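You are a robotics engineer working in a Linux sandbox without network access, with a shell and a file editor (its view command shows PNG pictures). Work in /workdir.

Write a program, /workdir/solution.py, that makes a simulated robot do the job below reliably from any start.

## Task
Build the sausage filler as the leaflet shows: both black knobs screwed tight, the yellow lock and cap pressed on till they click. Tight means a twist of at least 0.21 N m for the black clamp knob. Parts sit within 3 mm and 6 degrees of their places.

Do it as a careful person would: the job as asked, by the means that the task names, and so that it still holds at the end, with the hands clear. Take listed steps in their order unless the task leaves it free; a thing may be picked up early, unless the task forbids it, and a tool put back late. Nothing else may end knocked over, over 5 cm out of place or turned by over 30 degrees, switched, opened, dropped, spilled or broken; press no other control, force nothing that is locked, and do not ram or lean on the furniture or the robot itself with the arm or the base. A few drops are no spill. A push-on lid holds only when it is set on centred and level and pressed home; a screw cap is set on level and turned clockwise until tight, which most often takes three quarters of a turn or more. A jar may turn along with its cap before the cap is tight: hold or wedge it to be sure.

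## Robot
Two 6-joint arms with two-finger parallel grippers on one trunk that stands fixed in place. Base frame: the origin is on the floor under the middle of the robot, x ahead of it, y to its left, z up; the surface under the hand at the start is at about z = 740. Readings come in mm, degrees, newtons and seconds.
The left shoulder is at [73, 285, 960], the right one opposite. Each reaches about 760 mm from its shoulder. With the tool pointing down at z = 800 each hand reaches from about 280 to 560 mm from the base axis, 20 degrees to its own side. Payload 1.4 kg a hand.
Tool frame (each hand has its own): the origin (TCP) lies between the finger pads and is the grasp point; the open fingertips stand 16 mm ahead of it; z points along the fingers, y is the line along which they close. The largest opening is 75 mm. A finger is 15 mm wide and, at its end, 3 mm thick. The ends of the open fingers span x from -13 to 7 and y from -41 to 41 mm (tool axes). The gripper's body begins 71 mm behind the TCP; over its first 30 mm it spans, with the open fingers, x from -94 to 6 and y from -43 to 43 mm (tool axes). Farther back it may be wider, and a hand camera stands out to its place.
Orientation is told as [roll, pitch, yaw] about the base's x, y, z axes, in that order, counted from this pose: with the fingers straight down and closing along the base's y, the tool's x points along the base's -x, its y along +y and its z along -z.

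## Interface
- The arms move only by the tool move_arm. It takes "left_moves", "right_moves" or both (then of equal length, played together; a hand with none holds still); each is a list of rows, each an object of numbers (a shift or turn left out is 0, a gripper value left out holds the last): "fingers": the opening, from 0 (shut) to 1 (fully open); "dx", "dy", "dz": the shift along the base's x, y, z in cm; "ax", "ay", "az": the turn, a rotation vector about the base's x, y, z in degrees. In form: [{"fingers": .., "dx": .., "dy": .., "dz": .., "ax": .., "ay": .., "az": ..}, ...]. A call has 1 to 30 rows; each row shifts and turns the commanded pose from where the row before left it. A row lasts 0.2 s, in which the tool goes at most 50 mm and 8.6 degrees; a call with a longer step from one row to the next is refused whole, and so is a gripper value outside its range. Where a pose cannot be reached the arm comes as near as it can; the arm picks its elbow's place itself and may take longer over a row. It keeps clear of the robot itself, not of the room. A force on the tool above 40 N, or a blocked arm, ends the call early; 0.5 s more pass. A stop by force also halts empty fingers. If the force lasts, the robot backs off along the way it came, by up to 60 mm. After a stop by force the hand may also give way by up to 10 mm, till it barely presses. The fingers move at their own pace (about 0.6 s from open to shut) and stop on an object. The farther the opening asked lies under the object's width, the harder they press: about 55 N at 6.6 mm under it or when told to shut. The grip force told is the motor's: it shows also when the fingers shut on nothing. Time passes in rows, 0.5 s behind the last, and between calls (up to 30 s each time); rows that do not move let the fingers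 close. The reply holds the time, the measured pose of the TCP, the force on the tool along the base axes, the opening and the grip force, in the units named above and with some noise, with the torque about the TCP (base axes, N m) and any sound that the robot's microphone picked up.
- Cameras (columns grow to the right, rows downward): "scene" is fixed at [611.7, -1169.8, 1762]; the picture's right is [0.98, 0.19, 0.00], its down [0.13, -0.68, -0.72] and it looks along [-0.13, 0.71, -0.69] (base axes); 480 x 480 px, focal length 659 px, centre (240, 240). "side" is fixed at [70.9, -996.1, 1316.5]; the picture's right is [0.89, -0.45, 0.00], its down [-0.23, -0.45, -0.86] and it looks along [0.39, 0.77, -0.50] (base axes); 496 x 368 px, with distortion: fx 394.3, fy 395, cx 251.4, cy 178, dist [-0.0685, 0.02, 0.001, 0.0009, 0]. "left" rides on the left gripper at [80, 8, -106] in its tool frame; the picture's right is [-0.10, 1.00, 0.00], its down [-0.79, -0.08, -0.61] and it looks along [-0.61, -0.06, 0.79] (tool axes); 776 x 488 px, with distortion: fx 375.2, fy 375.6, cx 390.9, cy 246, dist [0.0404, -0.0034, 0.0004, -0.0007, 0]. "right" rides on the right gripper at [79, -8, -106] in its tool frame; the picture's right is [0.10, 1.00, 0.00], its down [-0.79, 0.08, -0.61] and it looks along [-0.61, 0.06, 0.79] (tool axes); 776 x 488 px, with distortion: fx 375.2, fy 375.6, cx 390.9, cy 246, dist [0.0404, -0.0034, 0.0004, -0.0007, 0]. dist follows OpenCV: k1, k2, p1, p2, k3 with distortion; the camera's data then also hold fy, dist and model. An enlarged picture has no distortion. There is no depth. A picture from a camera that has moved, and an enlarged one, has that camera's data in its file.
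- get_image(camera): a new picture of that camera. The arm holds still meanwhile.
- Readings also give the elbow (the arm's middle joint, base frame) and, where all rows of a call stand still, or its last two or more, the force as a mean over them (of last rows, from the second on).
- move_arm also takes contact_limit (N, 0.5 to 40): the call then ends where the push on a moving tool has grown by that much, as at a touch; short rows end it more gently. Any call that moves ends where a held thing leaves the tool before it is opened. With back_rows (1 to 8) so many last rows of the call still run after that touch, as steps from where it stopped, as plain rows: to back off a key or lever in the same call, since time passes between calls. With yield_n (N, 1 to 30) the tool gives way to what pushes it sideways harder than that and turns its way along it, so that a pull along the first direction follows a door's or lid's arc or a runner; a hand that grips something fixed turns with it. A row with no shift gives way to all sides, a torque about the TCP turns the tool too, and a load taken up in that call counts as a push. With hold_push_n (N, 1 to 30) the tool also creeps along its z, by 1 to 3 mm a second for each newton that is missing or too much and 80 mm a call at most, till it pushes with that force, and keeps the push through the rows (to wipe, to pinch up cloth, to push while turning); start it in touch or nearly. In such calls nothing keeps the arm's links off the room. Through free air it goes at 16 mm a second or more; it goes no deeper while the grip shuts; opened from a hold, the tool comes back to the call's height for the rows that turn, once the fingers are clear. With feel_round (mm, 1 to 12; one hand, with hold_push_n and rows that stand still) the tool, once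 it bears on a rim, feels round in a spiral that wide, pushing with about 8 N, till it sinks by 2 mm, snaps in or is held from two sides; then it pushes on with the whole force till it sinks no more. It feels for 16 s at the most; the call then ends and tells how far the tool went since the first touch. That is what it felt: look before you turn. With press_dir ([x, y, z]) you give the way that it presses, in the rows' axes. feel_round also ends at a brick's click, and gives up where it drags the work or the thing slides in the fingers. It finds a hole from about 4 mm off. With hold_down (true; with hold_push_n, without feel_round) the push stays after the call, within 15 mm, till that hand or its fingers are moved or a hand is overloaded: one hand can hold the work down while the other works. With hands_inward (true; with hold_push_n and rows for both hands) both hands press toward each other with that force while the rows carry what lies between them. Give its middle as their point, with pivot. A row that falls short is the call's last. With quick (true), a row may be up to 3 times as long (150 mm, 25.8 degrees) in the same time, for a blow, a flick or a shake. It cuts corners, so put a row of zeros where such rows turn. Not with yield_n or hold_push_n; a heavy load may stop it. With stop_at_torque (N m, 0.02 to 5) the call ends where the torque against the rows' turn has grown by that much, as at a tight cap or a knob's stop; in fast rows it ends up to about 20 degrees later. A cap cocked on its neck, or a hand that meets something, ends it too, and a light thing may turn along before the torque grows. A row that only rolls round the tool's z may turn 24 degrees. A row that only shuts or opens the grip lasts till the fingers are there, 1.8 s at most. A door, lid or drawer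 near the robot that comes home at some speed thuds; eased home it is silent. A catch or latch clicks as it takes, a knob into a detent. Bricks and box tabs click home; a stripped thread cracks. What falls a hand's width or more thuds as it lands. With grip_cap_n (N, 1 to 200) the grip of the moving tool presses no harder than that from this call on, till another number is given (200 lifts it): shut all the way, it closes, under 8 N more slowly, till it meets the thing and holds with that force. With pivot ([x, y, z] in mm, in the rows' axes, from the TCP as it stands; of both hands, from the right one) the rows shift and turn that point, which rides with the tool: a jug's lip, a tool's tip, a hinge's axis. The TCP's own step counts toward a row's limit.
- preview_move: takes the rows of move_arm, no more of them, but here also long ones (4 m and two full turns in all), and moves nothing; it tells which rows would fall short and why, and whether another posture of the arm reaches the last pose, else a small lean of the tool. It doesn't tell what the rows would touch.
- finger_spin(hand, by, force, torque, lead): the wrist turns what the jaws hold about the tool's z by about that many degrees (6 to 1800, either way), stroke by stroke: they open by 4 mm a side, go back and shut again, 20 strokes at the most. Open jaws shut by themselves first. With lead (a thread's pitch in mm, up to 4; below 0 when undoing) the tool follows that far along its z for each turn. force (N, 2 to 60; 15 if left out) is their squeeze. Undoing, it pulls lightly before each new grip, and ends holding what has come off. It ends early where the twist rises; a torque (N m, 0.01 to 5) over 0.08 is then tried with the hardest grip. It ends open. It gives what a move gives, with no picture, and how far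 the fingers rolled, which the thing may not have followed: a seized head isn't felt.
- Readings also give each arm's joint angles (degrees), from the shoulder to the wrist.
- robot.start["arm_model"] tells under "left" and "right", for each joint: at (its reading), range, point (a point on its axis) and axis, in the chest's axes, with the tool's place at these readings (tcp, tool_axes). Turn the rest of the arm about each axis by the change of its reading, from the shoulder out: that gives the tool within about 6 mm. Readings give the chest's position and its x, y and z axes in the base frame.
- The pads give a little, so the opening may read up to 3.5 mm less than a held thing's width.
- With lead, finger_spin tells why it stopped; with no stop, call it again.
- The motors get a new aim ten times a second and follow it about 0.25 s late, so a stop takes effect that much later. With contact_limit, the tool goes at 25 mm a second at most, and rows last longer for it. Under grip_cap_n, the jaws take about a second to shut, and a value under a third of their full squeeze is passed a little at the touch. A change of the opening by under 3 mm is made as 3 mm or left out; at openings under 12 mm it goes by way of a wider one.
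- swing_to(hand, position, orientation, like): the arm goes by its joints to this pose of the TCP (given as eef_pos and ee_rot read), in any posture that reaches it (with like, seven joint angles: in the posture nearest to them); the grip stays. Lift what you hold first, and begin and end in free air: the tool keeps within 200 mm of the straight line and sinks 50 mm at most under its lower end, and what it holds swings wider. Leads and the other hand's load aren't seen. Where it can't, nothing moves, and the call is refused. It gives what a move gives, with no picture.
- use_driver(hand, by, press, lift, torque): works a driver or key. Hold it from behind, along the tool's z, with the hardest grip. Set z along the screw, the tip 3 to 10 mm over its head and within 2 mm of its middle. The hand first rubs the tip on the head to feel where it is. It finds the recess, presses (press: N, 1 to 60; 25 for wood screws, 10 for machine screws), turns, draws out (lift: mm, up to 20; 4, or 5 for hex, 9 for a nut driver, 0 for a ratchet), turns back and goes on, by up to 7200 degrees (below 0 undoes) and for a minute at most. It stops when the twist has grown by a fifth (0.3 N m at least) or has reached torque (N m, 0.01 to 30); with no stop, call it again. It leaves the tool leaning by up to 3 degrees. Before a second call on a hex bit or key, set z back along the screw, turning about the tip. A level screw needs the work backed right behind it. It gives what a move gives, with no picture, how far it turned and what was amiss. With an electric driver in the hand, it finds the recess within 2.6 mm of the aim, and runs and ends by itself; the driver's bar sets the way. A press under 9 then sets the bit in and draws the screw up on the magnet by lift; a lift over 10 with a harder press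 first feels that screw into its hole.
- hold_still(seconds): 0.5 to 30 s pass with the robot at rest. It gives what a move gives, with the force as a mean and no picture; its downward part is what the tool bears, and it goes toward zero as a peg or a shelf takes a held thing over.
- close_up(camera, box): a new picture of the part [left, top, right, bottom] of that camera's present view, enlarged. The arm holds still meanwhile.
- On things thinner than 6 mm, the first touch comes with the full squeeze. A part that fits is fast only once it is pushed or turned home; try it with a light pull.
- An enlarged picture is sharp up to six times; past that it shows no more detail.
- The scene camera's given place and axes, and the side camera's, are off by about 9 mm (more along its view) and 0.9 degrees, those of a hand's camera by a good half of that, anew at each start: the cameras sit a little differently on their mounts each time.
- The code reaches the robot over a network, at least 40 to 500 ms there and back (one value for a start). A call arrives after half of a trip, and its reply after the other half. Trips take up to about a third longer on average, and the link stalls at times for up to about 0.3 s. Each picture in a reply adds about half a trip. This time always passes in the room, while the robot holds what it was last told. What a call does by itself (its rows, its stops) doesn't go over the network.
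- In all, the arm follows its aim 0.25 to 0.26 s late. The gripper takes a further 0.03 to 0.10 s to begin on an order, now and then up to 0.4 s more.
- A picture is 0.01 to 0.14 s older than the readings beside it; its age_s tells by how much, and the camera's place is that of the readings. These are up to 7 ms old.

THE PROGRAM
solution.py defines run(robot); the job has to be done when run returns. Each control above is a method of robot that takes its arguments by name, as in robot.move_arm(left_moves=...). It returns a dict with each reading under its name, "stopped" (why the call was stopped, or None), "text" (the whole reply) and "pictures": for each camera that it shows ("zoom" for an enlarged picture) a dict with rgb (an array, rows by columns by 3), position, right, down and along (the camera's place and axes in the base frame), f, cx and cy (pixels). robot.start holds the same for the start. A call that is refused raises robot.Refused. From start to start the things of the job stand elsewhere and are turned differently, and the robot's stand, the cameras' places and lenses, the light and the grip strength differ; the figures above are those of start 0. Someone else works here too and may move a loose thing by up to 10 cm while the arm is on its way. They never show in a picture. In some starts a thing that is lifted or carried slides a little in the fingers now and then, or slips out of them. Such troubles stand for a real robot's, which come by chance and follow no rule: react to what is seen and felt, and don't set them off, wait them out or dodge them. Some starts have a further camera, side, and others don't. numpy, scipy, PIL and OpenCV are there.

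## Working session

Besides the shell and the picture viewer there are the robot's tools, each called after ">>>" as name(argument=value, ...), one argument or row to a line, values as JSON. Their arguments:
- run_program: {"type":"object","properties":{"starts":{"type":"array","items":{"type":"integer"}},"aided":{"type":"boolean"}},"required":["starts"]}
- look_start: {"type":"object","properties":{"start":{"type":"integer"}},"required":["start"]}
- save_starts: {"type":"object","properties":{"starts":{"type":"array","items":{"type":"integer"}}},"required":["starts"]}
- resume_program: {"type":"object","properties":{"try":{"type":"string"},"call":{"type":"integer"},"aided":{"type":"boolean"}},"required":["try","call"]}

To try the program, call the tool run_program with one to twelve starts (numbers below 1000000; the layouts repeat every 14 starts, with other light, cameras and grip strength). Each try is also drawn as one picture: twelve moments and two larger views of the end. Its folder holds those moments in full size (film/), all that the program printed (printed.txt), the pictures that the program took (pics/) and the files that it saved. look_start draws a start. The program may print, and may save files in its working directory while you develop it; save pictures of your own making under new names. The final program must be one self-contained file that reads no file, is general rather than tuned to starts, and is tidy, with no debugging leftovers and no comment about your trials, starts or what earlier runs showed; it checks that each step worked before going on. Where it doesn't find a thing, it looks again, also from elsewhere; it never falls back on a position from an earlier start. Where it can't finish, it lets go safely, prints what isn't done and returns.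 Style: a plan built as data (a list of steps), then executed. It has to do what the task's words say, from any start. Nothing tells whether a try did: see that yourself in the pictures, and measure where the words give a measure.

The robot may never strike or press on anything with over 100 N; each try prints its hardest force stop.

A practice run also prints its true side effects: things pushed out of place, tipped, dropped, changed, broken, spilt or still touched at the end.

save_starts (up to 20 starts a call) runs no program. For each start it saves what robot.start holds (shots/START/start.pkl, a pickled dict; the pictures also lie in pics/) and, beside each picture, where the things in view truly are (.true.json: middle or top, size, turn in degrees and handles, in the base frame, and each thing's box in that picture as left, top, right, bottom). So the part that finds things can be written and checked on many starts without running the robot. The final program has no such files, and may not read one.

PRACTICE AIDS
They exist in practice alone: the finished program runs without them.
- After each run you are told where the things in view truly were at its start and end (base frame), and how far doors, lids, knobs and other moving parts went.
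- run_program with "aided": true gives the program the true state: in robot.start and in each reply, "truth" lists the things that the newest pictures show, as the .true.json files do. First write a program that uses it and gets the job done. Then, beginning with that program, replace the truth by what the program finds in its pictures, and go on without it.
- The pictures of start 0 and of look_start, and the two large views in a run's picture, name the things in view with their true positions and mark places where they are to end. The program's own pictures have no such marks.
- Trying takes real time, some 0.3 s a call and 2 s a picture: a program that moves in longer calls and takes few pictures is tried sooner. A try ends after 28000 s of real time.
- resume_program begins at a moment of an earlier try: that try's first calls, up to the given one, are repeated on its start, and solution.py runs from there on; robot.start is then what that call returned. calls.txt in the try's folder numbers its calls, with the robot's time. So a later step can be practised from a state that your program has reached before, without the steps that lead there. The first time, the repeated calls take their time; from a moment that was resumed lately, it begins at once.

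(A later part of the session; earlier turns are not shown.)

View /tmp/m.png

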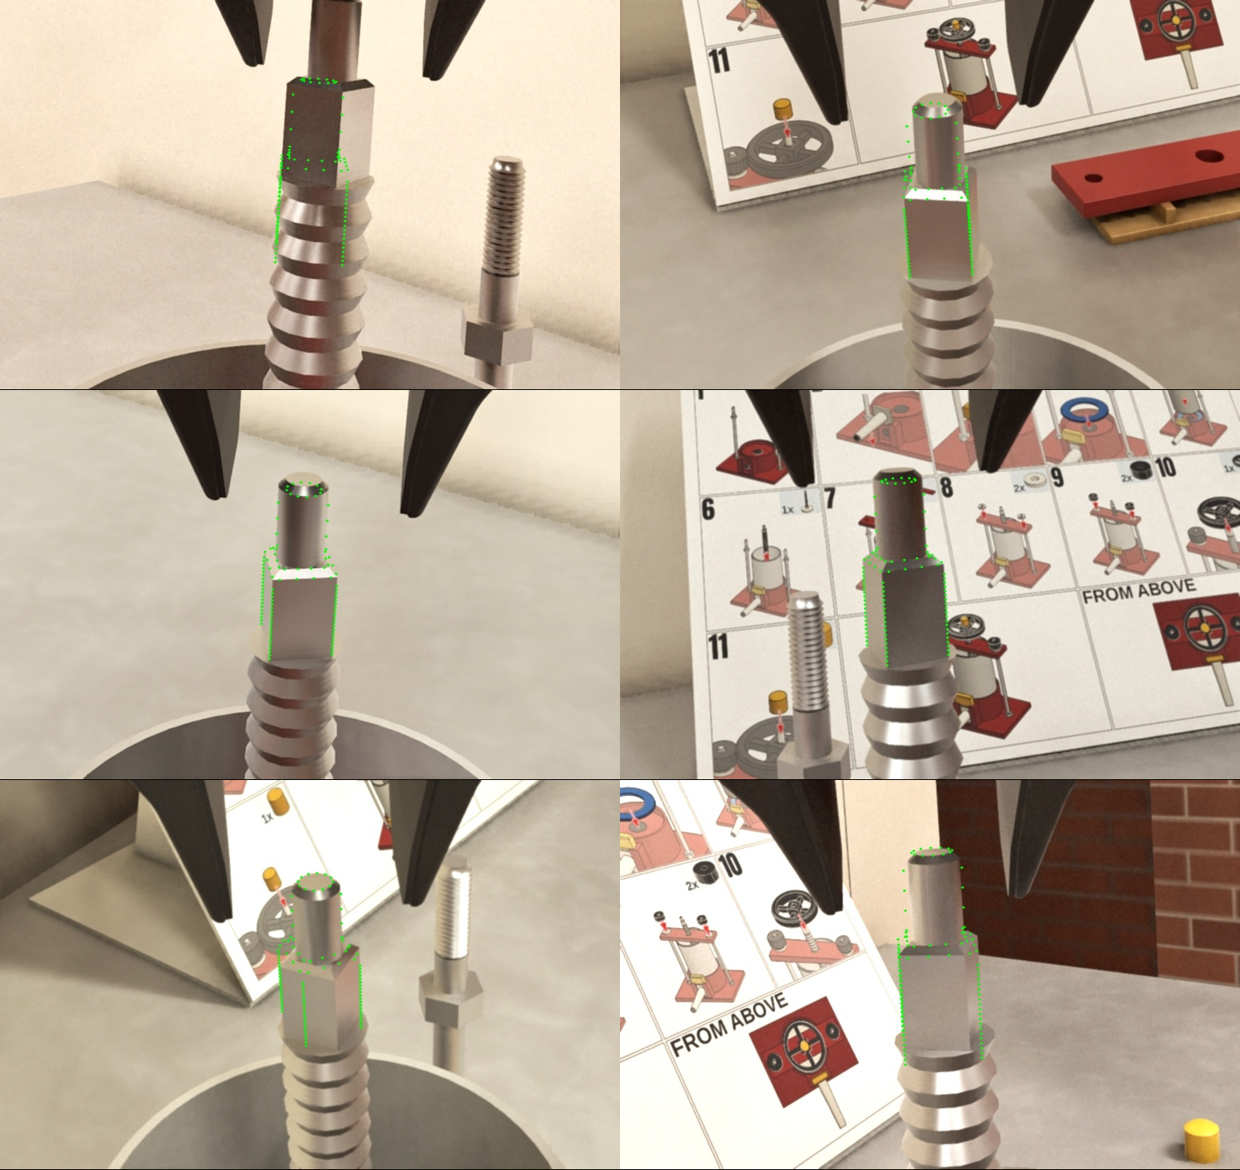

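```bash
cd /workdir; ls; wc -l src/*.py; cat build.sh; cat dev/x6.py
```

```text
__pycache__
build.sh
dev
mont.py
pics
runs
shots
solution.py
src
start0
truth.py
   102 src/a_geometry.py
   173 src/b_shapes.py
   258 src/c_parts.py
   242 src/d_vision.py
   236 src/e_arm.py
    90 src/f_calibration.py
    82 src/i_rig.py
   113 src/j_survey.py
   282 src/k_scene.py
   529 src/l_planning.py
   786 src/m_skills.py
    59 src/n_plan.py
  2952 total
#!/bin/bash
# build.sh            -> final program;  build.sh dev/xN.py [try call] -> harness with that experiment
cd /workdir
if [ -z "$1" ]; then cat src/*.py > solution.py; else
  cat src/*.py dev/harness.py $1 > solution.py
  if [ -n "$2" ]; then echo "RESUME = ('$2', $3)" >> solution.py; else echo "RESUME = None" >> solution.py; fi
fi
python3 -m py_compile solution.py && wc -l solution.py
ATTEMPTS = 6
def experiment(b, first):
    steps(b, first)
```

```bash
cd /workdir; cat src/m_skills.py
```

```text
# ---------------------------------------------------------------- looking closely

def refit(views, body, others, reach, guesses=(), level=False):
    """Corrects a body's pose, or one of some further guesses at it, that may be off by the reach.

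    Gives the support of its edges, and their number.
    """
    view, tries = views[-1], []
    for guess in (body.at, *guesses):
        start = Body(body.shape, guess)
        ray = unit(start.middle - view.eye)
        for step in [np.zeros(3), *slide(view, start, others, reach)[:3]]:
            step = step - level * ray * step[2] * ray[2] / max(ray[2] ** 2, 0.3)
            trial = Body(body.shape, shift(*step) @ guess, body.slack)
            support, count = fit(views, [trial], others, (3, 1.5, 0.7, 0.5))[0]
            tries.append((support * count / (count + 12) - 0.006 * norm(trial.middle - body.middle), support, count, trial.at))
    _, support, count, body.at = max(tries, key=lambda item: item[0])
    return support, count


def refit_work(view, work, others, reach, least=0.55):
    """Corrects the pose of the work if a view gives it at least that much support; a poor fit is tried farther off."""
    moved, ray = copy.copy(work), unit(work.middle - view.eye)
    support, count = refit([view], moved, others, reach)
    if support < 0.68 and count > 100:
        guesses = [shift(*away * ray) @ at for at in (work.at, moved.at) for away in (-10, 10)]
        support, count = refit([view], moved, others, 22, [work.at, *guesses])
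    if support > least and count > 100:
        work.at = moved.at
    return work.at is moved.at


def reconciled(part, seen, own, other):
    """Shifts of the work, each with a pose of the part, that may square two cameras' views of it.

    The other camera has seen it elsewhere. Each is least sure along its own line of sight.
    """
    step = seen.middle - part.middle
    at = shift(*-step) @ seen.at if norm(between(part.at, seen.at)[3:5]) > 2.5 else part.at
    across, aside = (way - other * (way @ other) for way in (step, own))
    found = [0 * step]
    for gap in (own * (across @ aside) / (aside @ aside + 0.05), step, across, across - 3.5 * other, across + 3.5 * other):
        if all(norm(gap - old) > 1.5 for old in found):
            found.append(gap)
    return [(-gap, at) for gap in found] + [(0 * step, shift(*step) @ at)] * (norm(step) > 1.5)


def seen_from_afar(views, arm, part, former, others):
    """Where the other hand's views may show a part by the work.

    If it does not fit well nearby, it is also sought farther off, as it stood before the last look, slid and leaning.
    """
    swings = arm.tool @ PIVOTS @ inverse(arm.tool) if part is arm.held and part.shape.reach > 40 else PIVOTS[:0]
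    near, far = (Body(part.shape, part.at, (2, 2, 2, 1, 1, 1)) for _ in range(2))
    if refit(views, near, others, 9, swings @ part.at)[0] > 0.7:
        return [near]
    slid = [at @ shift(x) for x in (-16, 16) for at in swings @ part.at if part.kind is BRIDGE]
    leaning_poses = [part.at @ spin @ turn("x", 6) @ inverse(spin) for spin in spins(8)]
    refit(views, far, others, 26, [former, *swings @ former, *swings @ part.at, *slid, *leaning_poses])
    return [near, far][:1 + (norm(between(near.at, far.at)[:5]) > 2)]


def borne_out(support, count):
    """Whether so much support of so many edges is more than chance would give."""
    return support > 0.33 + 12 / (count + 18)


def nearest_turn(kind, at, wanted):
    """Of the poses that look like this one, the one that is turned most like the wanted one."""
    if kind.symmetry is ROUND:
        return at @ turn("z", bearing((inverse(at) @ wanted)[:, 0]))
    return min(at @ kind.symmetry, key=lambda other: norm(between(other, wanted)[3:]))


def grips_well(arm, grip):
    return abs(arm.opening - grip.width + 1.5) < 4


def headway(part, grip):
    """How far a hand has to rise from a part to be clear of it."""
    return max(30, part.skin[:, 2].max() + 15 - (part.at @ grip.tool)[2, 3])


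def sits_well(offset, step):
    """Whether a part that far from its seat lies on it, or only as far over it as a later push or turn will take it."""
    upright = norm(offset[3:5]) < (3 if step.drop else 5.5) and abs(offset[5]) * (step.kind is WHEEL) < 4.5
    return upright and norm(offset[:2]) < 5 and -3 < offset[2] < step.stop + 3


def box(body, margin):
    return carry(body.at, around(body.shape.middle, (body.shape.high - body.shape.low) / 2 + margin))


# ---------------------------------------------------------------- the work

ATTEMPTS = 6
# How a part may swing about the pads that hold it.
PIVOTS = np.array([shift(z=10) @ turn("y", swing) @ shift(z=-10) for swing in (-10, -5, 5, 10)])
# The flange's way into its slot: x, y and height from the slot's mouth, its roll, and the force on it.
SIDLE = ((6, -2.8, 6, 8, None), (6, -2.8, -3, 8, (0, 0, -0.5)), (6, 1, -3, 8, (0, 2, -1)), (-5, 1, -5, 8, (-4, 1.5, -1)),
         (-3, 0.5, -11, 5, (-2.5, 0.5, -1.5)), (0, 0, -16, 0, (0, 0, -0.5)))


class Builder:
    """Does the steps of the plan."""

    def __init__(self, robot):
        self.rig, self.scene, self.watcher, self.move = Rig(robot), None, None, None
        self.arms, self.troubled = self.rig.arms, False
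        self.troubles = Setback, robot.Refused, ValueError, cv2.error

    def do(self, step):
        """Does a step; after a setback it backs out, looks round and tries again. Tells whether it is done."""
        for attempt in range(ATTEMPTS):
            try:
                self.troubled = attempt > 0
                if self.troubled:
                    self.back_out()
                    self.look_round()
                getattr(self, step.action)(step)
                return True
            except self.troubles as setback:
                print(f"Setback: {setback}.")
        return False

    def back_out(self):
        """Lifts both hands clear, puts back what they hold and brings them to rest."""
        for arm in self.arms:
            move = self.move if arm.held else None
            if move and not grips_well(arm, move.grip):
                arm.held = None
            self.rig.follow({arm: np.array([arm.joints] * 2)}, free=False)
            if not arm.held and arm.opening > 4:
                self.rig.fingers(arm, freed(move.grip) if move else arm.opening + 8)
            self.rise(arm, 130 if arm.held else np.clip(TABLE + 290 - arm.tool[2, 3], 0, 60))
        if any(arm.held for arm in self.arms):
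            self.move.grip.cost += 1
            self.lay_down(replace(self.move, goal=self.move.source), self.move.grip.approach)
        self.rest()

    def rest(self, step=None):
        """Brings both hands up and away from the work."""
        arm = self.rig.other(self.watcher or self.arms[0])
        if self.scene:
            self.travel(arm, rest_posture(arm))

    def give_up(self):
        """Puts down what the hands hold and brings them clear, as far as that can be done."""
        for _ in range(3):
            with contextlib.suppress(*self.troubles):
                return self.back_out()

    # ---- getting about

    def drive(self, arm, goal):
        """Brings an arm to these joint angles round all that is in its way. Tells whether there is such a way."""
        for margin, pace in ((16, 26 if arm.held else 34), (4, 14)):
            way = route(arm, goal, [*self.scene.obstacles(arm.held), Limb(self.rig.other(arm))], margin)
            if way and not self.rig.follow({arm: joined(*way)}, pace):
                raise Setback(f"the {arm.name} hand was stopped on its way")
            if way:
                self.rig.regain(arm)
                return True
        return False

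    def retire(self, arm):
        return np.abs(arm.joints - rest_posture(arm)).max() < 5 or self.drive(arm, rest_posture(arm))

    def travel(self, arm, goal):
        """Brings an arm to these joint angles, the other one out of its way first."""
        other, self.watcher = self.rig.other(arm), None
        if not self.retire(other) and not (self.retire(arm) and self.retire(other)):
            raise Setback(f"there is no free way for the {other.name} hand")
        if np.abs(arm.joints - goal).max() > 0.5 and not self.drive(arm, goal):
            if not (self.retire(arm) and self.drive(arm, goal)):
                raise Setback(f"there is no free way for the {arm.name} hand")

    def spread(self, arm, gap):
        """Sets the gap of the empty fingers, after drawing back if they lack the room."""
        if abs(gap - arm.opening) > 3:
            if min(clearance(arm, arm.joints, opening, self.scene.obstacles())[0]
                   for opening in np.linspace(arm.opening, gap, 8)) < 8:
                self.travel(arm, rest_posture(arm))
            self.rig.fingers(arm, gap)

    def glide(self, arm, tool, pace=10.0, **options):
        """Moves the tool along a straight line. Tells whether the move ran to its end."""
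        return self.rig.follow({arm: arm.reach(straight(arm.tool, tool))}, pace, **options)

    def rise(self, arm, height, pace=10.0):
        """Moves the tool straight up, or down, as far as the arm allows."""
        path = arm.solve(np.array([shift(z=z) @ arm.tool for z in np.linspace(0, height, int(abs(height) / 5) + 2)]))
        path = path[np.minimum.accumulate(headroom(path)) > min(headroom(path[0]) - 0.5, 1)]
        return len(path) < 2 or self.rig.follow({arm: path}, pace, free=False)

    def settle(self, arm, tool, point, tolerance, tries=6, free=True):
        """Corrects the joints' stick and slip till a point of the tool would meet its goal by the shoulder's lift alone.

        The wrist, whose steps are the finest, stands in for the other joints where it can.
        """
        for _ in range(tries):
            rates, wanted = arm.rates(arm.joints, point), arm.reach(tool) - arm.joints
            for idle in ([0, 2, 5], [0, 2], [0], [2], []):
                moves = wanted.copy()
                moves[idle] = 0
                moves[[1, 3, 4]] += np.linalg.solve(rates[[1, 3, 4]].T, (wanted - moves) @ rates)
                twist = between(arm.tools(arm.joints + moves), tool)[3:]
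                if norm(twist[:2]) < 1.2 and abs(twist[2]) < 0.8:
                    break
            moves[1] *= abs(moves[1] * rates[1, 2]) > 1.8
            if not moves[[0, 1, 2, 5]].any() and norm(moves @ rates) < tolerance:
                return
            if not self.rig.follow({arm: arm.joints + [0 * moves, moves]}, 5, free=free) or norm(arm.force) > 25:
                raise Setback(f"the {arm.name} hand meets something")

    def dipped(self, arm, joints, point, depth):
        """The joints after the shoulder alone has lowered a point of the tool by that much."""
        return joints - (0, depth / arm.rates(joints, point)[1, 2], 0, 0, 0, 0)

    # ---- seeing

    def survey(self, step):
        """Learns the arms' errors and finds all things."""
        for arm in self.arms:
            if arm.opening < WIDEST - 3:
                self.rig.fingers(arm, WIDEST)
        measure_cameras(self.rig)
        shots = sweep(self.rig)
        scene = Scene(calibrate_on_base(self.rig, spot_base(shots)[:2, 3]))
        scene.take_in(shots)
        self.scene = scene

    def look_round(self):
        """Finds the base and the loose parts anew."""
        scene = self.scene
        if scene:
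            for arm in self.arms:
                self.spread(arm, 0)
            top = max(body.skin[:, 2].max() for body in (scene.base, *scene.parts))
            shots = sweep(self.rig, CHANCE.uniform(-10, 10), top + 47)
            scene.move_base(spot_base(shots, scene.work() if scene.built else None))
            scene.take_in(shots)

    def overlook(self, arm):
        """Finds the base anew from above, near where it is taken to be."""
        middle = carry(self.scene.base.at, (0, 0, 50))
        choices = vantages(arm, middle, (280, 450), (-15, 35))
        choices = choices[arm.tools(choices)[:, 2, 3] > 1000]
        for goal in choices[np.argsort(strain(arm, choices))[:30:10]]:
            self.travel(arm, goal)
            view = self.rig.look(arm)
            support, camera = sight_base(view, middle[:2], self.scene.work())
            if support > 0.7:
                return self.scene.move_base(levelled(view.camera.at @ inverse(camera)))
        raise Setback("the base is not where it was")

    def sight(self, arm, part, reach):
        """Corrects a lying part's pose by a close view. Tells whether it is there."""
        view = self.rig.look(arm, box(part, reach))
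        ray = unit(part.middle - view.eye)
        unsure = reach > 10 and ray[2] > -0.6 and part.kind is not PISTON
        guesses = [shift(*away * ray[:2]) @ part.at for away in (-14, -7, 7, 14) if unsure]
        if part.kind is LOCK and reach > 10:
            guesses += [at @ shift(z=20) @ turn("y", 180) for at in (part.at, *guesses)]
        seen, others = Body(part.shape, part.at, (4, 4, 2, 0.06, 0.06, 8)), self.scene.bodies(part)
        support, count = refit([view], seen, others, reach, guesses, True)
        if part.kind is WASHER and support < 0.8:
            tipped = Body(part.shape, seen.at, (3, 3, 1.5, 5, 5, 1))
            leaning_poses = [shift(*at[:2, 3], TABLE + 4.2) @ spin @ turn("x", 21) for at in (seen.at, part.at) for spin in spins(8)]
            better = refit([view], tipped, others, 5, leaning_poses, True)
            if better[0] > support + 0.05 and lean(tipped.at) > 8:
                support, count = better
                seen.at = part.stance = nearest_turn(WASHER, tipped.at, part.at)
        found = borne_out(support, count)
        if found:
            part.at = seen.at
        if found and part.kind is PISTON and not part.toppled:
            self.sight_square(arm, part)
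        return found

    def sight_square(self, arm, piston):
        """Corrects the piston's turn by a close look at its spindle's square end."""
        view = self.rig.look(arm, carry(piston.at, around((0, 0, 165), (12, 12, 18))))
        tries = [Body(SPINDLE_END, piston.at @ turn("z", spin), (8, 8, 3, 0.1, 0.1, 8)) for spin in range(-45, 45, 15)]
        (support, count), best = max(((refit([view], end, arm.hand(), 5), end) for end in tries), key=lambda item: item[0])
        if support > 0.55 and count > 60:
            piston.at = piston.at @ turn("z", bearing((inverse(piston.at) @ best.at)[:, 0]))

    def sight_held(self, arm, reach, view=None):
        """Corrects the held part's pose in the fingers. Tells whether it was made out."""
        view, back = copy.copy(view or self.rig.look(arm, box(arm.held, reach))), inverse(arm.tool)
        view.camera = Body(None, arm.mount)
        others = [Body(body.shape, back @ body.at) for body in (*arm.hand(), *self.scene.bodies(arm.held))]
        seen = Body(arm.held.shape, arm.grip, (1.5, 0.5, 1.5, 1, 3, 1))
        found = borne_out(*refit([view], seen, others, reach, PIVOTS @ arm.grip))
        if found:
            arm.hold(arm.held, arm.tool @ seen.at)
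< truncated lines 300-519 >
...arm.tool, free=False)
        holds_rod = arm.opening > ROD_RADIUS
        self.rig.fingers(arm, 34)
        gaps = [((arm.tool if holds_rod else reached) - tool)[:2, 3] for tool in tools[1:-1]]
        self.scene.move_base(min(((norm(gap), shift(*gap) @ at) for gap, at in zip(gaps, draw.poses)), key=lambda item: item[0])[1])
        if holds_rod:
            self.glide(arm, arm.tool @ inverse(tools[-2]) @ tools[-1], 8)
        self.rise(arm, 120, 20)
        self.overlook(arm)

    # ---- fitting

    def tool_for(self, arm, seat, height):
        return self.scene.base.at @ shift(z=height) @ seat @ inverse(arm.grip)

    def offset(self, part, seat):
        """Where a part is from its seat, in the base's axes."""
        return between(seat, inverse(self.scene.base.at) @ part.at)

    def hover(self, arm, seat, entry, tolerance, free):
        """Holds a part just over an opening, such that the shoulder alone would lower it in."""
        mouth, point = arm.reach(self.tool_for(arm, seat, entry - 0.5)), arm.grip[:3, 3]
        self.settle(arm, arm.tools(self.dipped(arm, mouth, point, -4)), point, tolerance, 5 if free else 2, free)

    def dip(self, arm, seat, height):
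        """Brings the held part to that height by the shoulder alone; the other joints stay stuck where they are."""
        goal = self.dipped(arm, arm.joints, arm.grip[:3, 3], self.offset(arm.held, seat)[2] - height)
        self.rig.follow({arm: np.array([arm.joints, goal])}, 2, free=False)

    def sidle(self, arm, seat, entry, attempt):
        """Sets a corner of the nozzle's flange between the slot's lips, and slides it along the back wall till it drops in.

        Tells whether the hand has the room for that, from one side or the other.
        """
        axes, obstacles = self.scene.base.at[:3, :3], self.scene.obstacles(arm.held)
        first = np.sign((arm.shoulder - arm.held.middle) @ axes[:, 0]) * (-1) ** attempt
        for side in (first, -first):
            tools = [self.tool_for(arm, shift(side * x, y) @ seat @ turn("z", side * roll), entry + z) for x, y, z, roll, _ in SIDLE]
            joints = arm.solve(np.array(tools))
            if headroom(joints).min() > 1 and clearance(arm, joints, arm.opening, obstacles).min() > -4:
                self.glide(arm, tools[0], 4)
                self.settle(arm, tools[0], arm.grip[:3, 3], 1.0)
                for tool, (*_, push) in zip(tools[1:], SIDLE[1:]):
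                    self.glide(arm, tool, 2, free=False, force=axes @ np.multiply(push, (side, 1, 1)))
                return True
        return False

    def stir(self, arm, seat):
        """Leads the held part round in a small spiral while it bears lightly on a rim; the wheel is also turned to and fro."""
        ways = np.linspace(0.3, 1, 26)[:, None] * spins(9)[np.arange(26) % 9, :3, 0]
        ways[-1] = 0
        height, twist = self.offset(arm.held, seat)[2] - 1, 12 * (arm.held.kind is WHEEL)
        path = arm.reach(np.array([shift(*1.5 * way) @ self.tool_for(arm, seat @ turn("z", twist * way[0]), height) for way in ways]))
        self.rig.send({arm: arm.aims(path, 1.8 * ways - 2.5 * UP)}, 3)

    def engage(self, arm, seat, entry, depth, host, free):
        """Sets the held part into an opening that begins at the entry's height; tries anew where it lands on the rim.

        Gives the seat, moved to where the host has the opening.
        """
        part, spot, aim = arm.held, seat[:3, 3] + entry * UP, seat
        inside, play = (depth + 2.8, 9 if part.kind in (BARREL, PISTON) else 4) if depth < entry else (depth + 1.5, 1.3)
        for attempt in range(14):
            self.hover(arm, aim, entry, 2.0, free)
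            if attempt % 4 == 3:
                self.watch(arm, spot, entry)
            if not self.compare(arm, part, spot, host):
                self.watch(arm, spot, entry)
                if not self.compare(arm, part, spot, host):
                    raise Setback(f"the {part.kind.name} cannot be made out over the base")
            change = host.seat @ inverse(host.place) if host else np.eye(4)
            aim = nudged(seat, (*(carry(change, spot) - spot)[:2], 0, 0, 0, bearing(change[:, 0]) * (part.kind is WHEEL)))
            if part.kind is not NOZZLE or not self.sidle(arm, aim, entry, attempt):
                scatter = CHANCE.normal(0, min(0.12 * attempt, 0.7) * (depth < entry), 2)
                self.hover(arm, shift(*scatter) @ aim, entry, 0.6, free)
                self.dip(arm, aim, depth)
                if self.offset(part, aim)[2] > inside and depth < entry:
                    self.stir(arm, aim)
                if self.offset(part, aim)[2] > inside:
                    self.dip(arm, aim, depth)
            offset = self.offset(part, aim)
            if offset[2] < inside and norm(offset[:2]) < play:
                return aim
            self.dip(arm, aim, entry + 5)
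        raise Setback(f"the {part.kind.name} does not go in")

    def lower(self, arm, seat, height):
        """Slides the engaged part down to that height, a short way at a time. Tells whether it got near."""
        push, offset = 0, self.offset(arm.held, seat)
        while offset[2] > height + 2 and push < 10:
            aside, before = self.scene.base.at[:3, :2] @ offset[:2], offset[2]
            self.glide(arm, shift(*aside / 2) @ self.tool_for(arm, seat, max(height, before - 14)), 5,
                       free=False, force=-push * UP)
            offset = self.offset(arm.held, seat)
            push += 3 * (offset[2] > before - 4)
        return offset[2] < height + 6

    def insert(self, arm, step, seat):
        """Lowers the held part onto its seat through the openings that it has yet to pass. Tells whether it got there."""
        def before(entry):
            return self.offset(arm.held, seat)[2] > entry - 3.5

        if before(step.entries[0]):
            self.compare(arm, arm.held, seat[:3, 3] + step.entries[0] * UP)
            self.glide(arm, self.tool_for(arm, seat, step.entries[0] + 4), 4)
        for entry, after, host in zip(step.entries, (*step.entries[1:], None), (*step.hosts, None, None)):
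            floor = after + 3 if after else step.stop + step.drop
            host = next((part for part in self.scene.built if part.kind is host), None)
            aim = self.engage(arm, seat, entry, max(entry - 6, floor), host, entry == step.entries[0]) if before(entry) else seat
            if not self.lower(arm, aim, floor):
                return False
        if step.kind is WHEEL:
            self.square_up(arm, seat, host)
        return True

    def square_up(self, arm, seat, piston):
        """Turns the wheel to and fro by its play on the spindle, so that both end square to the base."""
        for yaw in (6, -6, 0):
            self.glide(arm, self.tool_for(arm, seat @ turn("z", yaw), 1), 8, free=False)
        piston.seat = piston.place

    def left_at_work(self, step):
        """Looks whether a part that is missed, or was last seen there, lies at the step's seat. Gives it and a move for it."""
        scene, stage = self.scene, staged(step, self.scene.base.at)
        near = [part for part in scene.lying(step.kind) if part.middle[2] > TABLE + 25 and scene.base.gaps(part.skin).min() < 60]
        if not self.troubled or not near and not scene.lacks(step.kind):
            return None
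        scene.parts = [part for part in scene.parts if part not in near]
        part = Part(step.kind, stage.seat)
        move = plan_move(self.arms, part, stage.seat, stage.rise, *[scene.obstacles()] * 2)
        if not move:
            return None
        arm, part.at = move.arm, move.goal
        self.spread(arm, freed(move.grip))
        self.travel(arm, arm.reach(shift(z=headway(part, move.grip)) @ move.goal @ move.grip.tool))
        self.watch(arm, step.seat[:3, 3] + step.entries[0] * UP, stage.rise)
        if self.inspect(arm, part, [*(other.at for other in near), move.goal, shift(z=-step.release) @ move.goal]):
            view = self.rig.look(arm)
            if judge(view, hue_mask(view, part.kind.hue), part.kind, part.at, [*arm.hand(), *scene.bodies()], 2.5)[0] > 0.4:
                scene.parts.append(part)
                return part, move
        return None

    def bring(self, step):
        """Fetches a part and holds it over its seat. Gives it and its move."""
        move = self.fetch(step)
        arm, self.rig.clicked = move.arm, False
        self.travel(arm, arm.reach(shift(z=step.entries[0] + 14 - step.release) @ move.goal @ inverse(arm.grip)))
        self.sight_held(arm, 8)
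        self.watch(arm, step.seat[:3, 3] + step.entries[0] * UP, step.entries[0] + 14)
        return arm.held, move

    def fit_part(self, step):
        """Sets a part on its seat, and mends that as long as it does not sit well."""
        part, move = self.left_at_work(step) or self.bring(step)
        arm, top = move.arm, step.entries[0] + 14
        seat = nearest_turn(step.kind, step.seat, inverse(self.scene.base.at) @ move.goal)
        for _ in range(4):
            if arm.held and not self.insert(arm, step, seat):
                self.rise(arm, top - self.offset(part, seat)[2], 6)
                continue
            if arm.held:
                self.let_go(arm, move.grip, headway(part, move.grip))
            if not self.inspect(arm, part, [part.at, self.scene.base.at @ seat]):
                raise Setback(f"the {part.kind.name} is not to be seen on its seat")
            if part.kind is PISTON:
                self.sight_square(arm, part)
            offset = self.offset(part, seat)
            if sits_well(offset, step):
                part.place, part.seat = seat, nudged(seat, offset * (0, 0, step.stop > 0, 0, 0, part.kind is PISTON))
                return
            if step.kind is RING:
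                arm = self.nudge(part, seat)
            else:
                wedged = norm(offset[:2]) < 8 and offset[2] < step.entries[0] - 10
                axis = (part.at @ inverse(self.scene.base.at @ seat))[:3, 2]
                self.glide(arm, shift(*headway(part, move.grip) * axis) @ part.at @ move.grip.tool, 6)
                self.grasp(arm, part, replace(move.grip, skew=None), 6 if wedged else top - offset[2])
        raise Setback(f"the {part.kind.name} does not sit well")

    def nudge(self, ring, seat):
        """Pushes a ring that hangs on the cup's ledge from within towards its low side. Gives the arm that did it."""
        way, floor = unit(ring.at[:3, 2] * (1, 1, 0)), carry(self.scene.base.at, seat[:3, 3])
        arm, tool = plan_press(self.arms, floor + 2 * UP + 6 * way, self.scene.obstacles(ring), 36)
        tool = shift(*-2 * UP - 6 * way) @ self.come_over(arm, tool, 36, 30)
        self.glide(arm, tool, 4, free=False, force=-1.5 * UP)
        self.glide(arm, shift(*(15 - 6 * abs(way @ tool[:3, 1])) * way) @ tool, 2, free=False, force=2 * way - 1.5 * UP)
        self.glide(arm, tool, 3, free=False)
        self.rise(arm, 45)
        self.watch(arm, seat[:3, 3], 0)
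        return arm

    def inspect(self, arm, part, guesses):
        """Finds a part that was let go at the work, at one of these poses. Tells whether it was made out."""
        for part.at in guesses[::-1]:
            spot = carry(inverse(self.scene.base.at) @ part.at, part.shape.middle)
            if self.compare(arm, part, spot + part.shape.middle[2] * (part.kind is not NOZZLE) * UP):
                return True
        return False

    # ---- pressing and screwing

    def come_over(self, arm, tool, gap, height):
        """Brings the empty hand to that height over a pose at the work. Gives that pose as the hand then sees it."""
        on_base = inverse(self.scene.base.at) @ tool
        self.spread(arm, gap)
        self.travel(arm, arm.reach(shift(z=height) @ tool))
        self.sight_work(arm)
        return self.scene.base.at @ on_base

    def press(self, step):
        """Presses a part home with the shut fingertips, harder and harder till it clicks."""
        part = self.scene.part_on(step.seat)
        arm, tool = plan_press(self.arms, carry(part.at, (0, 0, part.shape.high[2])), self.scene.obstacles(part))
        tool = self.come_over(arm, tool, 0, 15)
        self.settle(arm, shift(z=5) @ tool, np.array([0, 0, 16.0]), 1.0)
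        self.glide(arm, shift(z=-1) @ tool, 2, free=False)
        home = shift(z=-self.offset(part, part.place)[2]) @ tool
        for force in (8, 15, 22, 29, 36, 44):
            if self.rig.clicked or not self.glide(arm, home, 2, rest=4, free=False, force=-force * UP):
                break
        self.glide(arm, arm.tool, rest=5, free=False)
        self.rise(arm, 25)
        if not self.rig.clicked:
            raise Setback(f"the {part.kind.name} has not clicked")
        part.seat = part.place

    def tighten(self, step):
        """Screws a knob down stroke by stroke till the twist shows that it is tight."""
        scene, rig, knob = self.scene, self.rig, self.scene.part_on(step.seat)
        arm, tools = plan_strokes(self.arms, scene.base.at @ knob.place, scene.obstacles(knob))
        middle = len(tools) // 2
        tools = self.come_over(arm, tools[middle], 46, 26) @ inverse(tools[middle]) @ tools
        self.glide(arm, tools[middle], 6)

        def swing_to(last):
            first = np.argmin([norm(between(arm.tool, tool)) for tool in tools])
            passed = np.linspace(first, last, abs(last - first) + 1).astype(int)
            rig.follow({arm: np.vstack([arm.joints, arm.reach(tools[passed])])}, 48)

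        for _ in range(13 * 72 // (len(tools) - 3)):
            swing_to(0)
            self.settle(arm, tools[0], np.array([0, 0, 10.0]), 1.5, 3)
            rig.fingers(arm, 0)
            if abs(arm.opening - 28.5) > 4:
                raise Setback("the fingers missed the knob")
            rig.follow({arm: arm.reach(tools[:3])}, 30, 1, free=False, force=-1.5 * UP)
            loose = arm.torque[2] < 0.3 and rig.follow({arm: arm.reach(tools[2:-3])}, 44, 1, free=False, force=-1.5 * UP,
                                                       stop_at_torque=0.22)
            tight = (not loose or arm.torque[2] > 0.3) and self.wring(arm, scene.base.at @ knob.place)
            self.glide(arm, arm.tool, free=False)
            rig.fingers(arm, 44)
            if tight:
                swing_to(middle)
                self.rise(arm, 26)
                knob.seat = knob.place
                return
        raise Setback("the knob does not get tight")

    def wring(self, arm, axis):
        """Turns on a little about an upright axis. Tells whether the twist rose to that of a tight knob."""
        start, twists = inverse(axis) @ arm.tool, []
        for angle in np.arange(2, 15, 2):
            self.rig.send({arm: arm.aims(arm.reach([axis @ turn("z", -angle) @ start]))}, 3)
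            twists.append(arm.torque[2])
            if min(twists[-2:]) > 0.42:
                break
        return np.sort(twists)[-2:].mean() > 0.33
```

```bash
cd /workdir; sed -n 296,522p src/m_skills.py
```

```text
        seen = Body(arm.held.shape, arm.grip, (1.5, 0.5, 1.5, 1, 3, 1))
        found = borne_out(*refit([view], seen, others, reach, PIVOTS @ arm.grip))
        if found:
            arm.hold(arm.held, arm.tool @ seen.at)
        return found

    def sight_work(self, arm):
        """Corrects the pose of the base and all that is built on it."""
        work = self.scene.work()
        if not refit_work(self.rig.look(arm), work, [*arm.hand(), *self.scene.loose], 10):
            raise Setback("the base is not where it was")
        self.scene.move_base(work.at)

    def watch(self, arm, spot, sink):
        """Brings the other hand's camera to where it sees this hand's work, if there is such a place."""
        watcher = self.rig.other(arm)
        self.spread(watcher, 0)
        for post in watch_posts(watcher, arm, self.scene, carry(self.scene.base.at, spot), sink)[:4]:
            with contextlib.suppress(Setback):
                if self.drive(watcher, post):
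                    self.watcher = watcher
                    return

    def compare(self, arm, part, spot, host=None):
        """Looks at the work and at a part by it, most closely round a spot, and corrects both poses.

        A host is a built-in part whose seat is corrected too. Tells whether all was made out.
        """
        scene, rig = self.scene, self.rig
        close = around(carry(scene.base.at, spot), np.array([1, 1, 0.5]) * min(part.shape.reach + 8, 50))
        views, former = [rig.look(arm), rig.look(arm, close)], part.at
        if part is arm.held:
            self.sight_held(arm, 4, views[part.shape.reach < 50])
        work, seen = scene.work(part), Body(part.shape, part.at, (1, 1, 1, 1, 1, 1) if part is arm.held else (3, 3, 3, 3, 3, 4))
        others = [*arm.hand(), *(body for body in scene.loose if body is not part)]
        refit_work(views[0], work, [seen, *others], 10)
        camera, starts = Body(None, np.eye(4)), [(np.zeros(3), seen.at)]
        if self.watcher:
            far = [rig.look(self.watcher, np.vstack([box(scene.base, 0), box(part, 0)])), rig.look(self.watcher, close)]
            moved = Body(work.shape, work.at, (5, 5, 5, 0.4, 0.4, 0.7))
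            refit_work(far[0], moved, [seen, *others], 16, 0)
            camera = far[0].camera = far[1].camera = Body(None, work.at @ inverse(moved.at) @ far[0].camera.at)
            views, starts = views + far, []
            rays = [unit(close.mean(0) - view.eye) for view in views[::2]]
            for moved in seen_from_afar(far, arm, part, former, [work, *others]):
                starts += reconciled(seen, moved, *rays)
                if part is arm.held and norm(moved.middle - seen.middle) > 9:
                    slipped = Body(part.shape, moved.at, (3, 3, 3, 3, 3, 3))
                    refit(views[:1], slipped, [work, *others], 12, [shift(*away * rays[1]) @ moved.at for away in (-6, 6)])
                    starts += reconciled(slipped, moved, *rays)
            camera.slack = 5, 5, 5, 0.4, 0.4, 0.4
        poses, tries = (work.at, camera.at), []
        for step, seen.at in starts:
            work.at, camera.at = shift(*step) @ poses
            supports = fit(views, [work, seen], others, (2.5, 1.2, 0.6))
            tries.append((sum(support * count / (count + 30) for support, count in supports), supports, work.at, seen.at, camera.at))
        _, supports, work.at, seen.at, camera.at = max(tries, key=lambda item: item[0])
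        least = 0.56 if part is arm.held and part.kind is not PISTON else 0.42
        if supports[0][0] < 0.58 or supports[1][0] < least or not all(borne_out(*support) for support in supports):
            return False
        if host:
            upright = work.at @ nudged(host.place, between(host.place, host.seat) * (0, 0, 0, 0, 0, 1))
            work.shape, moved = scene.work(host).shape, Body(host.shape, upright, (0.4, 0.4, 0.3, 0.2, 0.2, 1))
            if borne_out(*fit(views, [work, seen, moved], others, (2, 1, 0.5))[2]):
                host.seat = inverse(work.at) @ moved.at
        scene.move_base(work.at)
        if part is arm.held:
            arm.hold(part, seen.at)
        else:
            part.at = nearest_turn(part.kind, seen.at, part.at)
        return True

    # ---- taking and setting down

    def take(self, part, move):
        """Picks a part up. Tells whether it lay as the move expects; if not, the move has to be planned anew."""
        arm, grip = move.arm, move.grip
        self.move, part.at, part.stance = move, move.source, move.source
        self.spread(arm, grip.opening)
        grip.cost += 1
        self.travel(arm, arm.reach(shift(z=HOVER) @ part.at @ grip.approach))
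        grip.cost -= 1
        if not self.sight(arm, part, 16):
            raise Setback(f"the {part.kind.name} is not where it was")
        change = between(move.source, part.at)
        if norm(change[:3]) > 12 or norm(change[3:]) > 7:
            part.lay(part.at)
            return False
        grip.cost += 1
        self.glide(arm, shift(z=16) @ part.at @ grip.approach)
        self.sight(arm, part, 5)
        self.grasp(arm, part, grip, HOVER)
        grip.cost -= 1
        return True

    def grasp(self, arm, part, grip, height):
        """Comes down on a part from just above it, shuts the fingers and lifts it by that height."""
        tool = part.at @ grip.approach
        self.settle(arm, shift(z=16) @ tool, np.zeros(3), 2.0, 2)
        self.glide(arm, tool, 6)
        self.settle(arm, tool, np.zeros(3), 2.2, 3)
        self.rig.fingers(arm, 0)
        if not grips_well(arm, grip):
            raise Setback(f"the fingers missed the {part.kind.name}")
        held = inverse(arm.tool) @ tool @ inverse(grip.tool)
        arm.hold(part, arm.tool @ nudged(held, between(held, inverse(grip.tool)) * (0, 1, 0, 1, 0, 1)))
        self.rise(arm, height)
        if not self.sight_held(arm, 6) or not grips_well(arm, grip):
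            raise Setback(f"the {part.kind.name} is not in the fingers")

    def let_go(self, arm, grip, height):
        arm.held = None
        self.glide(arm, arm.tool, free=False)
        self.rig.fingers(arm, freed(grip))
        self.rise(arm, height)

    def lay_down(self, move, hold):
        """Sets the held part down at the move's goal, with the tool at that pose on it."""
        arm, part, self.move = move.arm, move.arm.held, move
        self.travel(arm, arm.reach(shift(z=HOVER) @ move.goal @ hold))
        self.rise(arm, carry(move.goal, part.shape.skin)[:, 2].min() - 2 - part.skin[:, 2].min(), 6)
        self.let_go(arm, move.grip, HOVER)
        part.stance = move.goal
        part.lay(part.at)
        if not self.sight(arm, part, 16):
            raise Setback(f"the {part.kind.name} is not where it was laid")
        part.lay(part.at)

    def park(self, part, taken=False, step=None, depth=2):
        """Lays a part on a free spot outside the cells that are taken, other parts out of its way first."""
        scene, stage = self.scene, staged(step or last_fitting(part.kind), self.scene.site)
        for _ in range(4):
            others = [other for other in scene.loose if other is not part]
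            move = plan_parking(self.arms, scene, part, taken | scene.bench(), scene.obstacles(), stage)
            if move and self.take(part, move):
                return self.lay_down(move, move.grip.tool)
            if not move:
                move = depth and plan_parking(self.arms, scene, part, taken | scene.bench(), scene.obstacles(*others), stage)
                if not move:
                    break
                blockers, needed = in_the_way(move, HOVER, others)
                for blocker in blockers:
                    self.park(blocker, taken | needed, depth=depth - 1)
        raise Stuck(f"the {part.kind.name} cannot be moved")

    def uncover(self, kind):
        """Looks again for a part that has not been seen, then behind the larger loose parts."""
        covers = sorted(self.scene.loose, key=lambda part: -part.shape.reach)[:2]
        for cover in (None, *covers):
            if not self.scene.lying(kind):
                if cover in self.scene.loose:
                    self.park(cover, footprint(cover, 60))
                self.rest()
                self.look_round()
        if not self.scene.lying(kind):
            raise Setback(f"the {kind.name} is not to be seen")

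    def fetch(self, step):
        """Takes a part for a step in such a way that it can be built in. Gives the move."""
        scene = self.scene

        def easiest(*ignored):
            moves = [(plan_move(self.arms, part, stage.seat, stage.rise, *[scene.obstacles(part, *ignored)] * 2), part)
                     for part in scene.lying(step.kind)]
            return min(moves, key=lambda item: item[0].cost if item[0] else np.inf)

        self.uncover(step.kind)
        for _ in range(6):
            stage = staged(step, scene.base.at)
            move, part = easiest()
            if move and self.take(part, move):
                return move
            if not move:
                move, part = easiest(*scene.loose)
                others = [other for other in scene.loose if other is not part]
                blockers, needed = in_the_way(move, stage.rise, others) if move else ([], False)
                for blocker in blockers:
                    self.park(blocker, needed)
                if not blockers:
                    self.park(part, step=step)
        raise Setback(f"the {step.kind.name} cannot be taken")

    # ---- making room for the work

    def place_base(self, step):
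        """Draws the base by its rods to where the hands can do all steps well, loose parts out of its way first."""
        scene, needs = self.scene, bench_needs()
        for _ in range(5):
            hitches = ((draw, plan_hitch(self.arms, draw, scene.obstacles(scene.base, *draw.in_the_way)))
                       for draw in plan_draws(self.arms, scene, needs))
            draw = next((draw for draw, hitch in hitches if hitch), None)
            if draw is None:
                break
            scene.planned = draw.goal
            for part in draw.in_the_way:
                self.park(part, draw.swept)
            for part in crowded(self.arms, scene, scene.loose, draw.goal, 12):
                with contextlib.suppress(Stuck):
                    self.park(part, draw.swept)
            hitch = plan_hitch(self.arms, draw, scene.obstacles(scene.base))
            if hitch:
                self.pull(*hitch, draw)
        scene.planned = None

    def clear_bench(self, step):
        """Moves away the loose parts that the growing filler would shut in."""
        for part in crowded(self.arms, self.scene, self.scene.loose, self.scene.base.at, 4):
            with contextlib.suppress(Stuck):
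                self.park(part)

    def pull(self, arm, tools, draw):
        """Holds a rod and leads it across the table, with more force where the hand stays behind."""
        self.spread(arm, 34)
        self.travel(arm, arm.reach(tools[0]))
        self.glide(arm, tools[1], 8)
        self.rig.fingers(arm, 0)
        if abs(arm.opening - 2 * ROD_RADIUS + 1) > 3.5:
            raise Setback("the fingers missed the rod")
        way, force, reached = unit((tools[-2] - tools[1])[:3, 3]), 8.0, arm.tool
        for tool in (*tools[2:-1], *[tools[-2]] * 4):
            if (tools[-2] - arm.tool)[:3, 3] @ way < 4 or not self.glide(arm, tool, 7, free=False, force=force * way):
                break
            force, reached = np.clip(force + 0.25 * (tool - arm.tool)[:3, 3] @ way, 0, 20), arm.tool
        self.glide(arm, arm.tool, free=False)
        holds_rod = arm.opening > ROD_RADIUS
        self.rig.fingers(arm, 34)
        gaps = [((arm.tool if holds_rod else reached) - tool)[:2, 3] for tool in tools[1:-1]]
```

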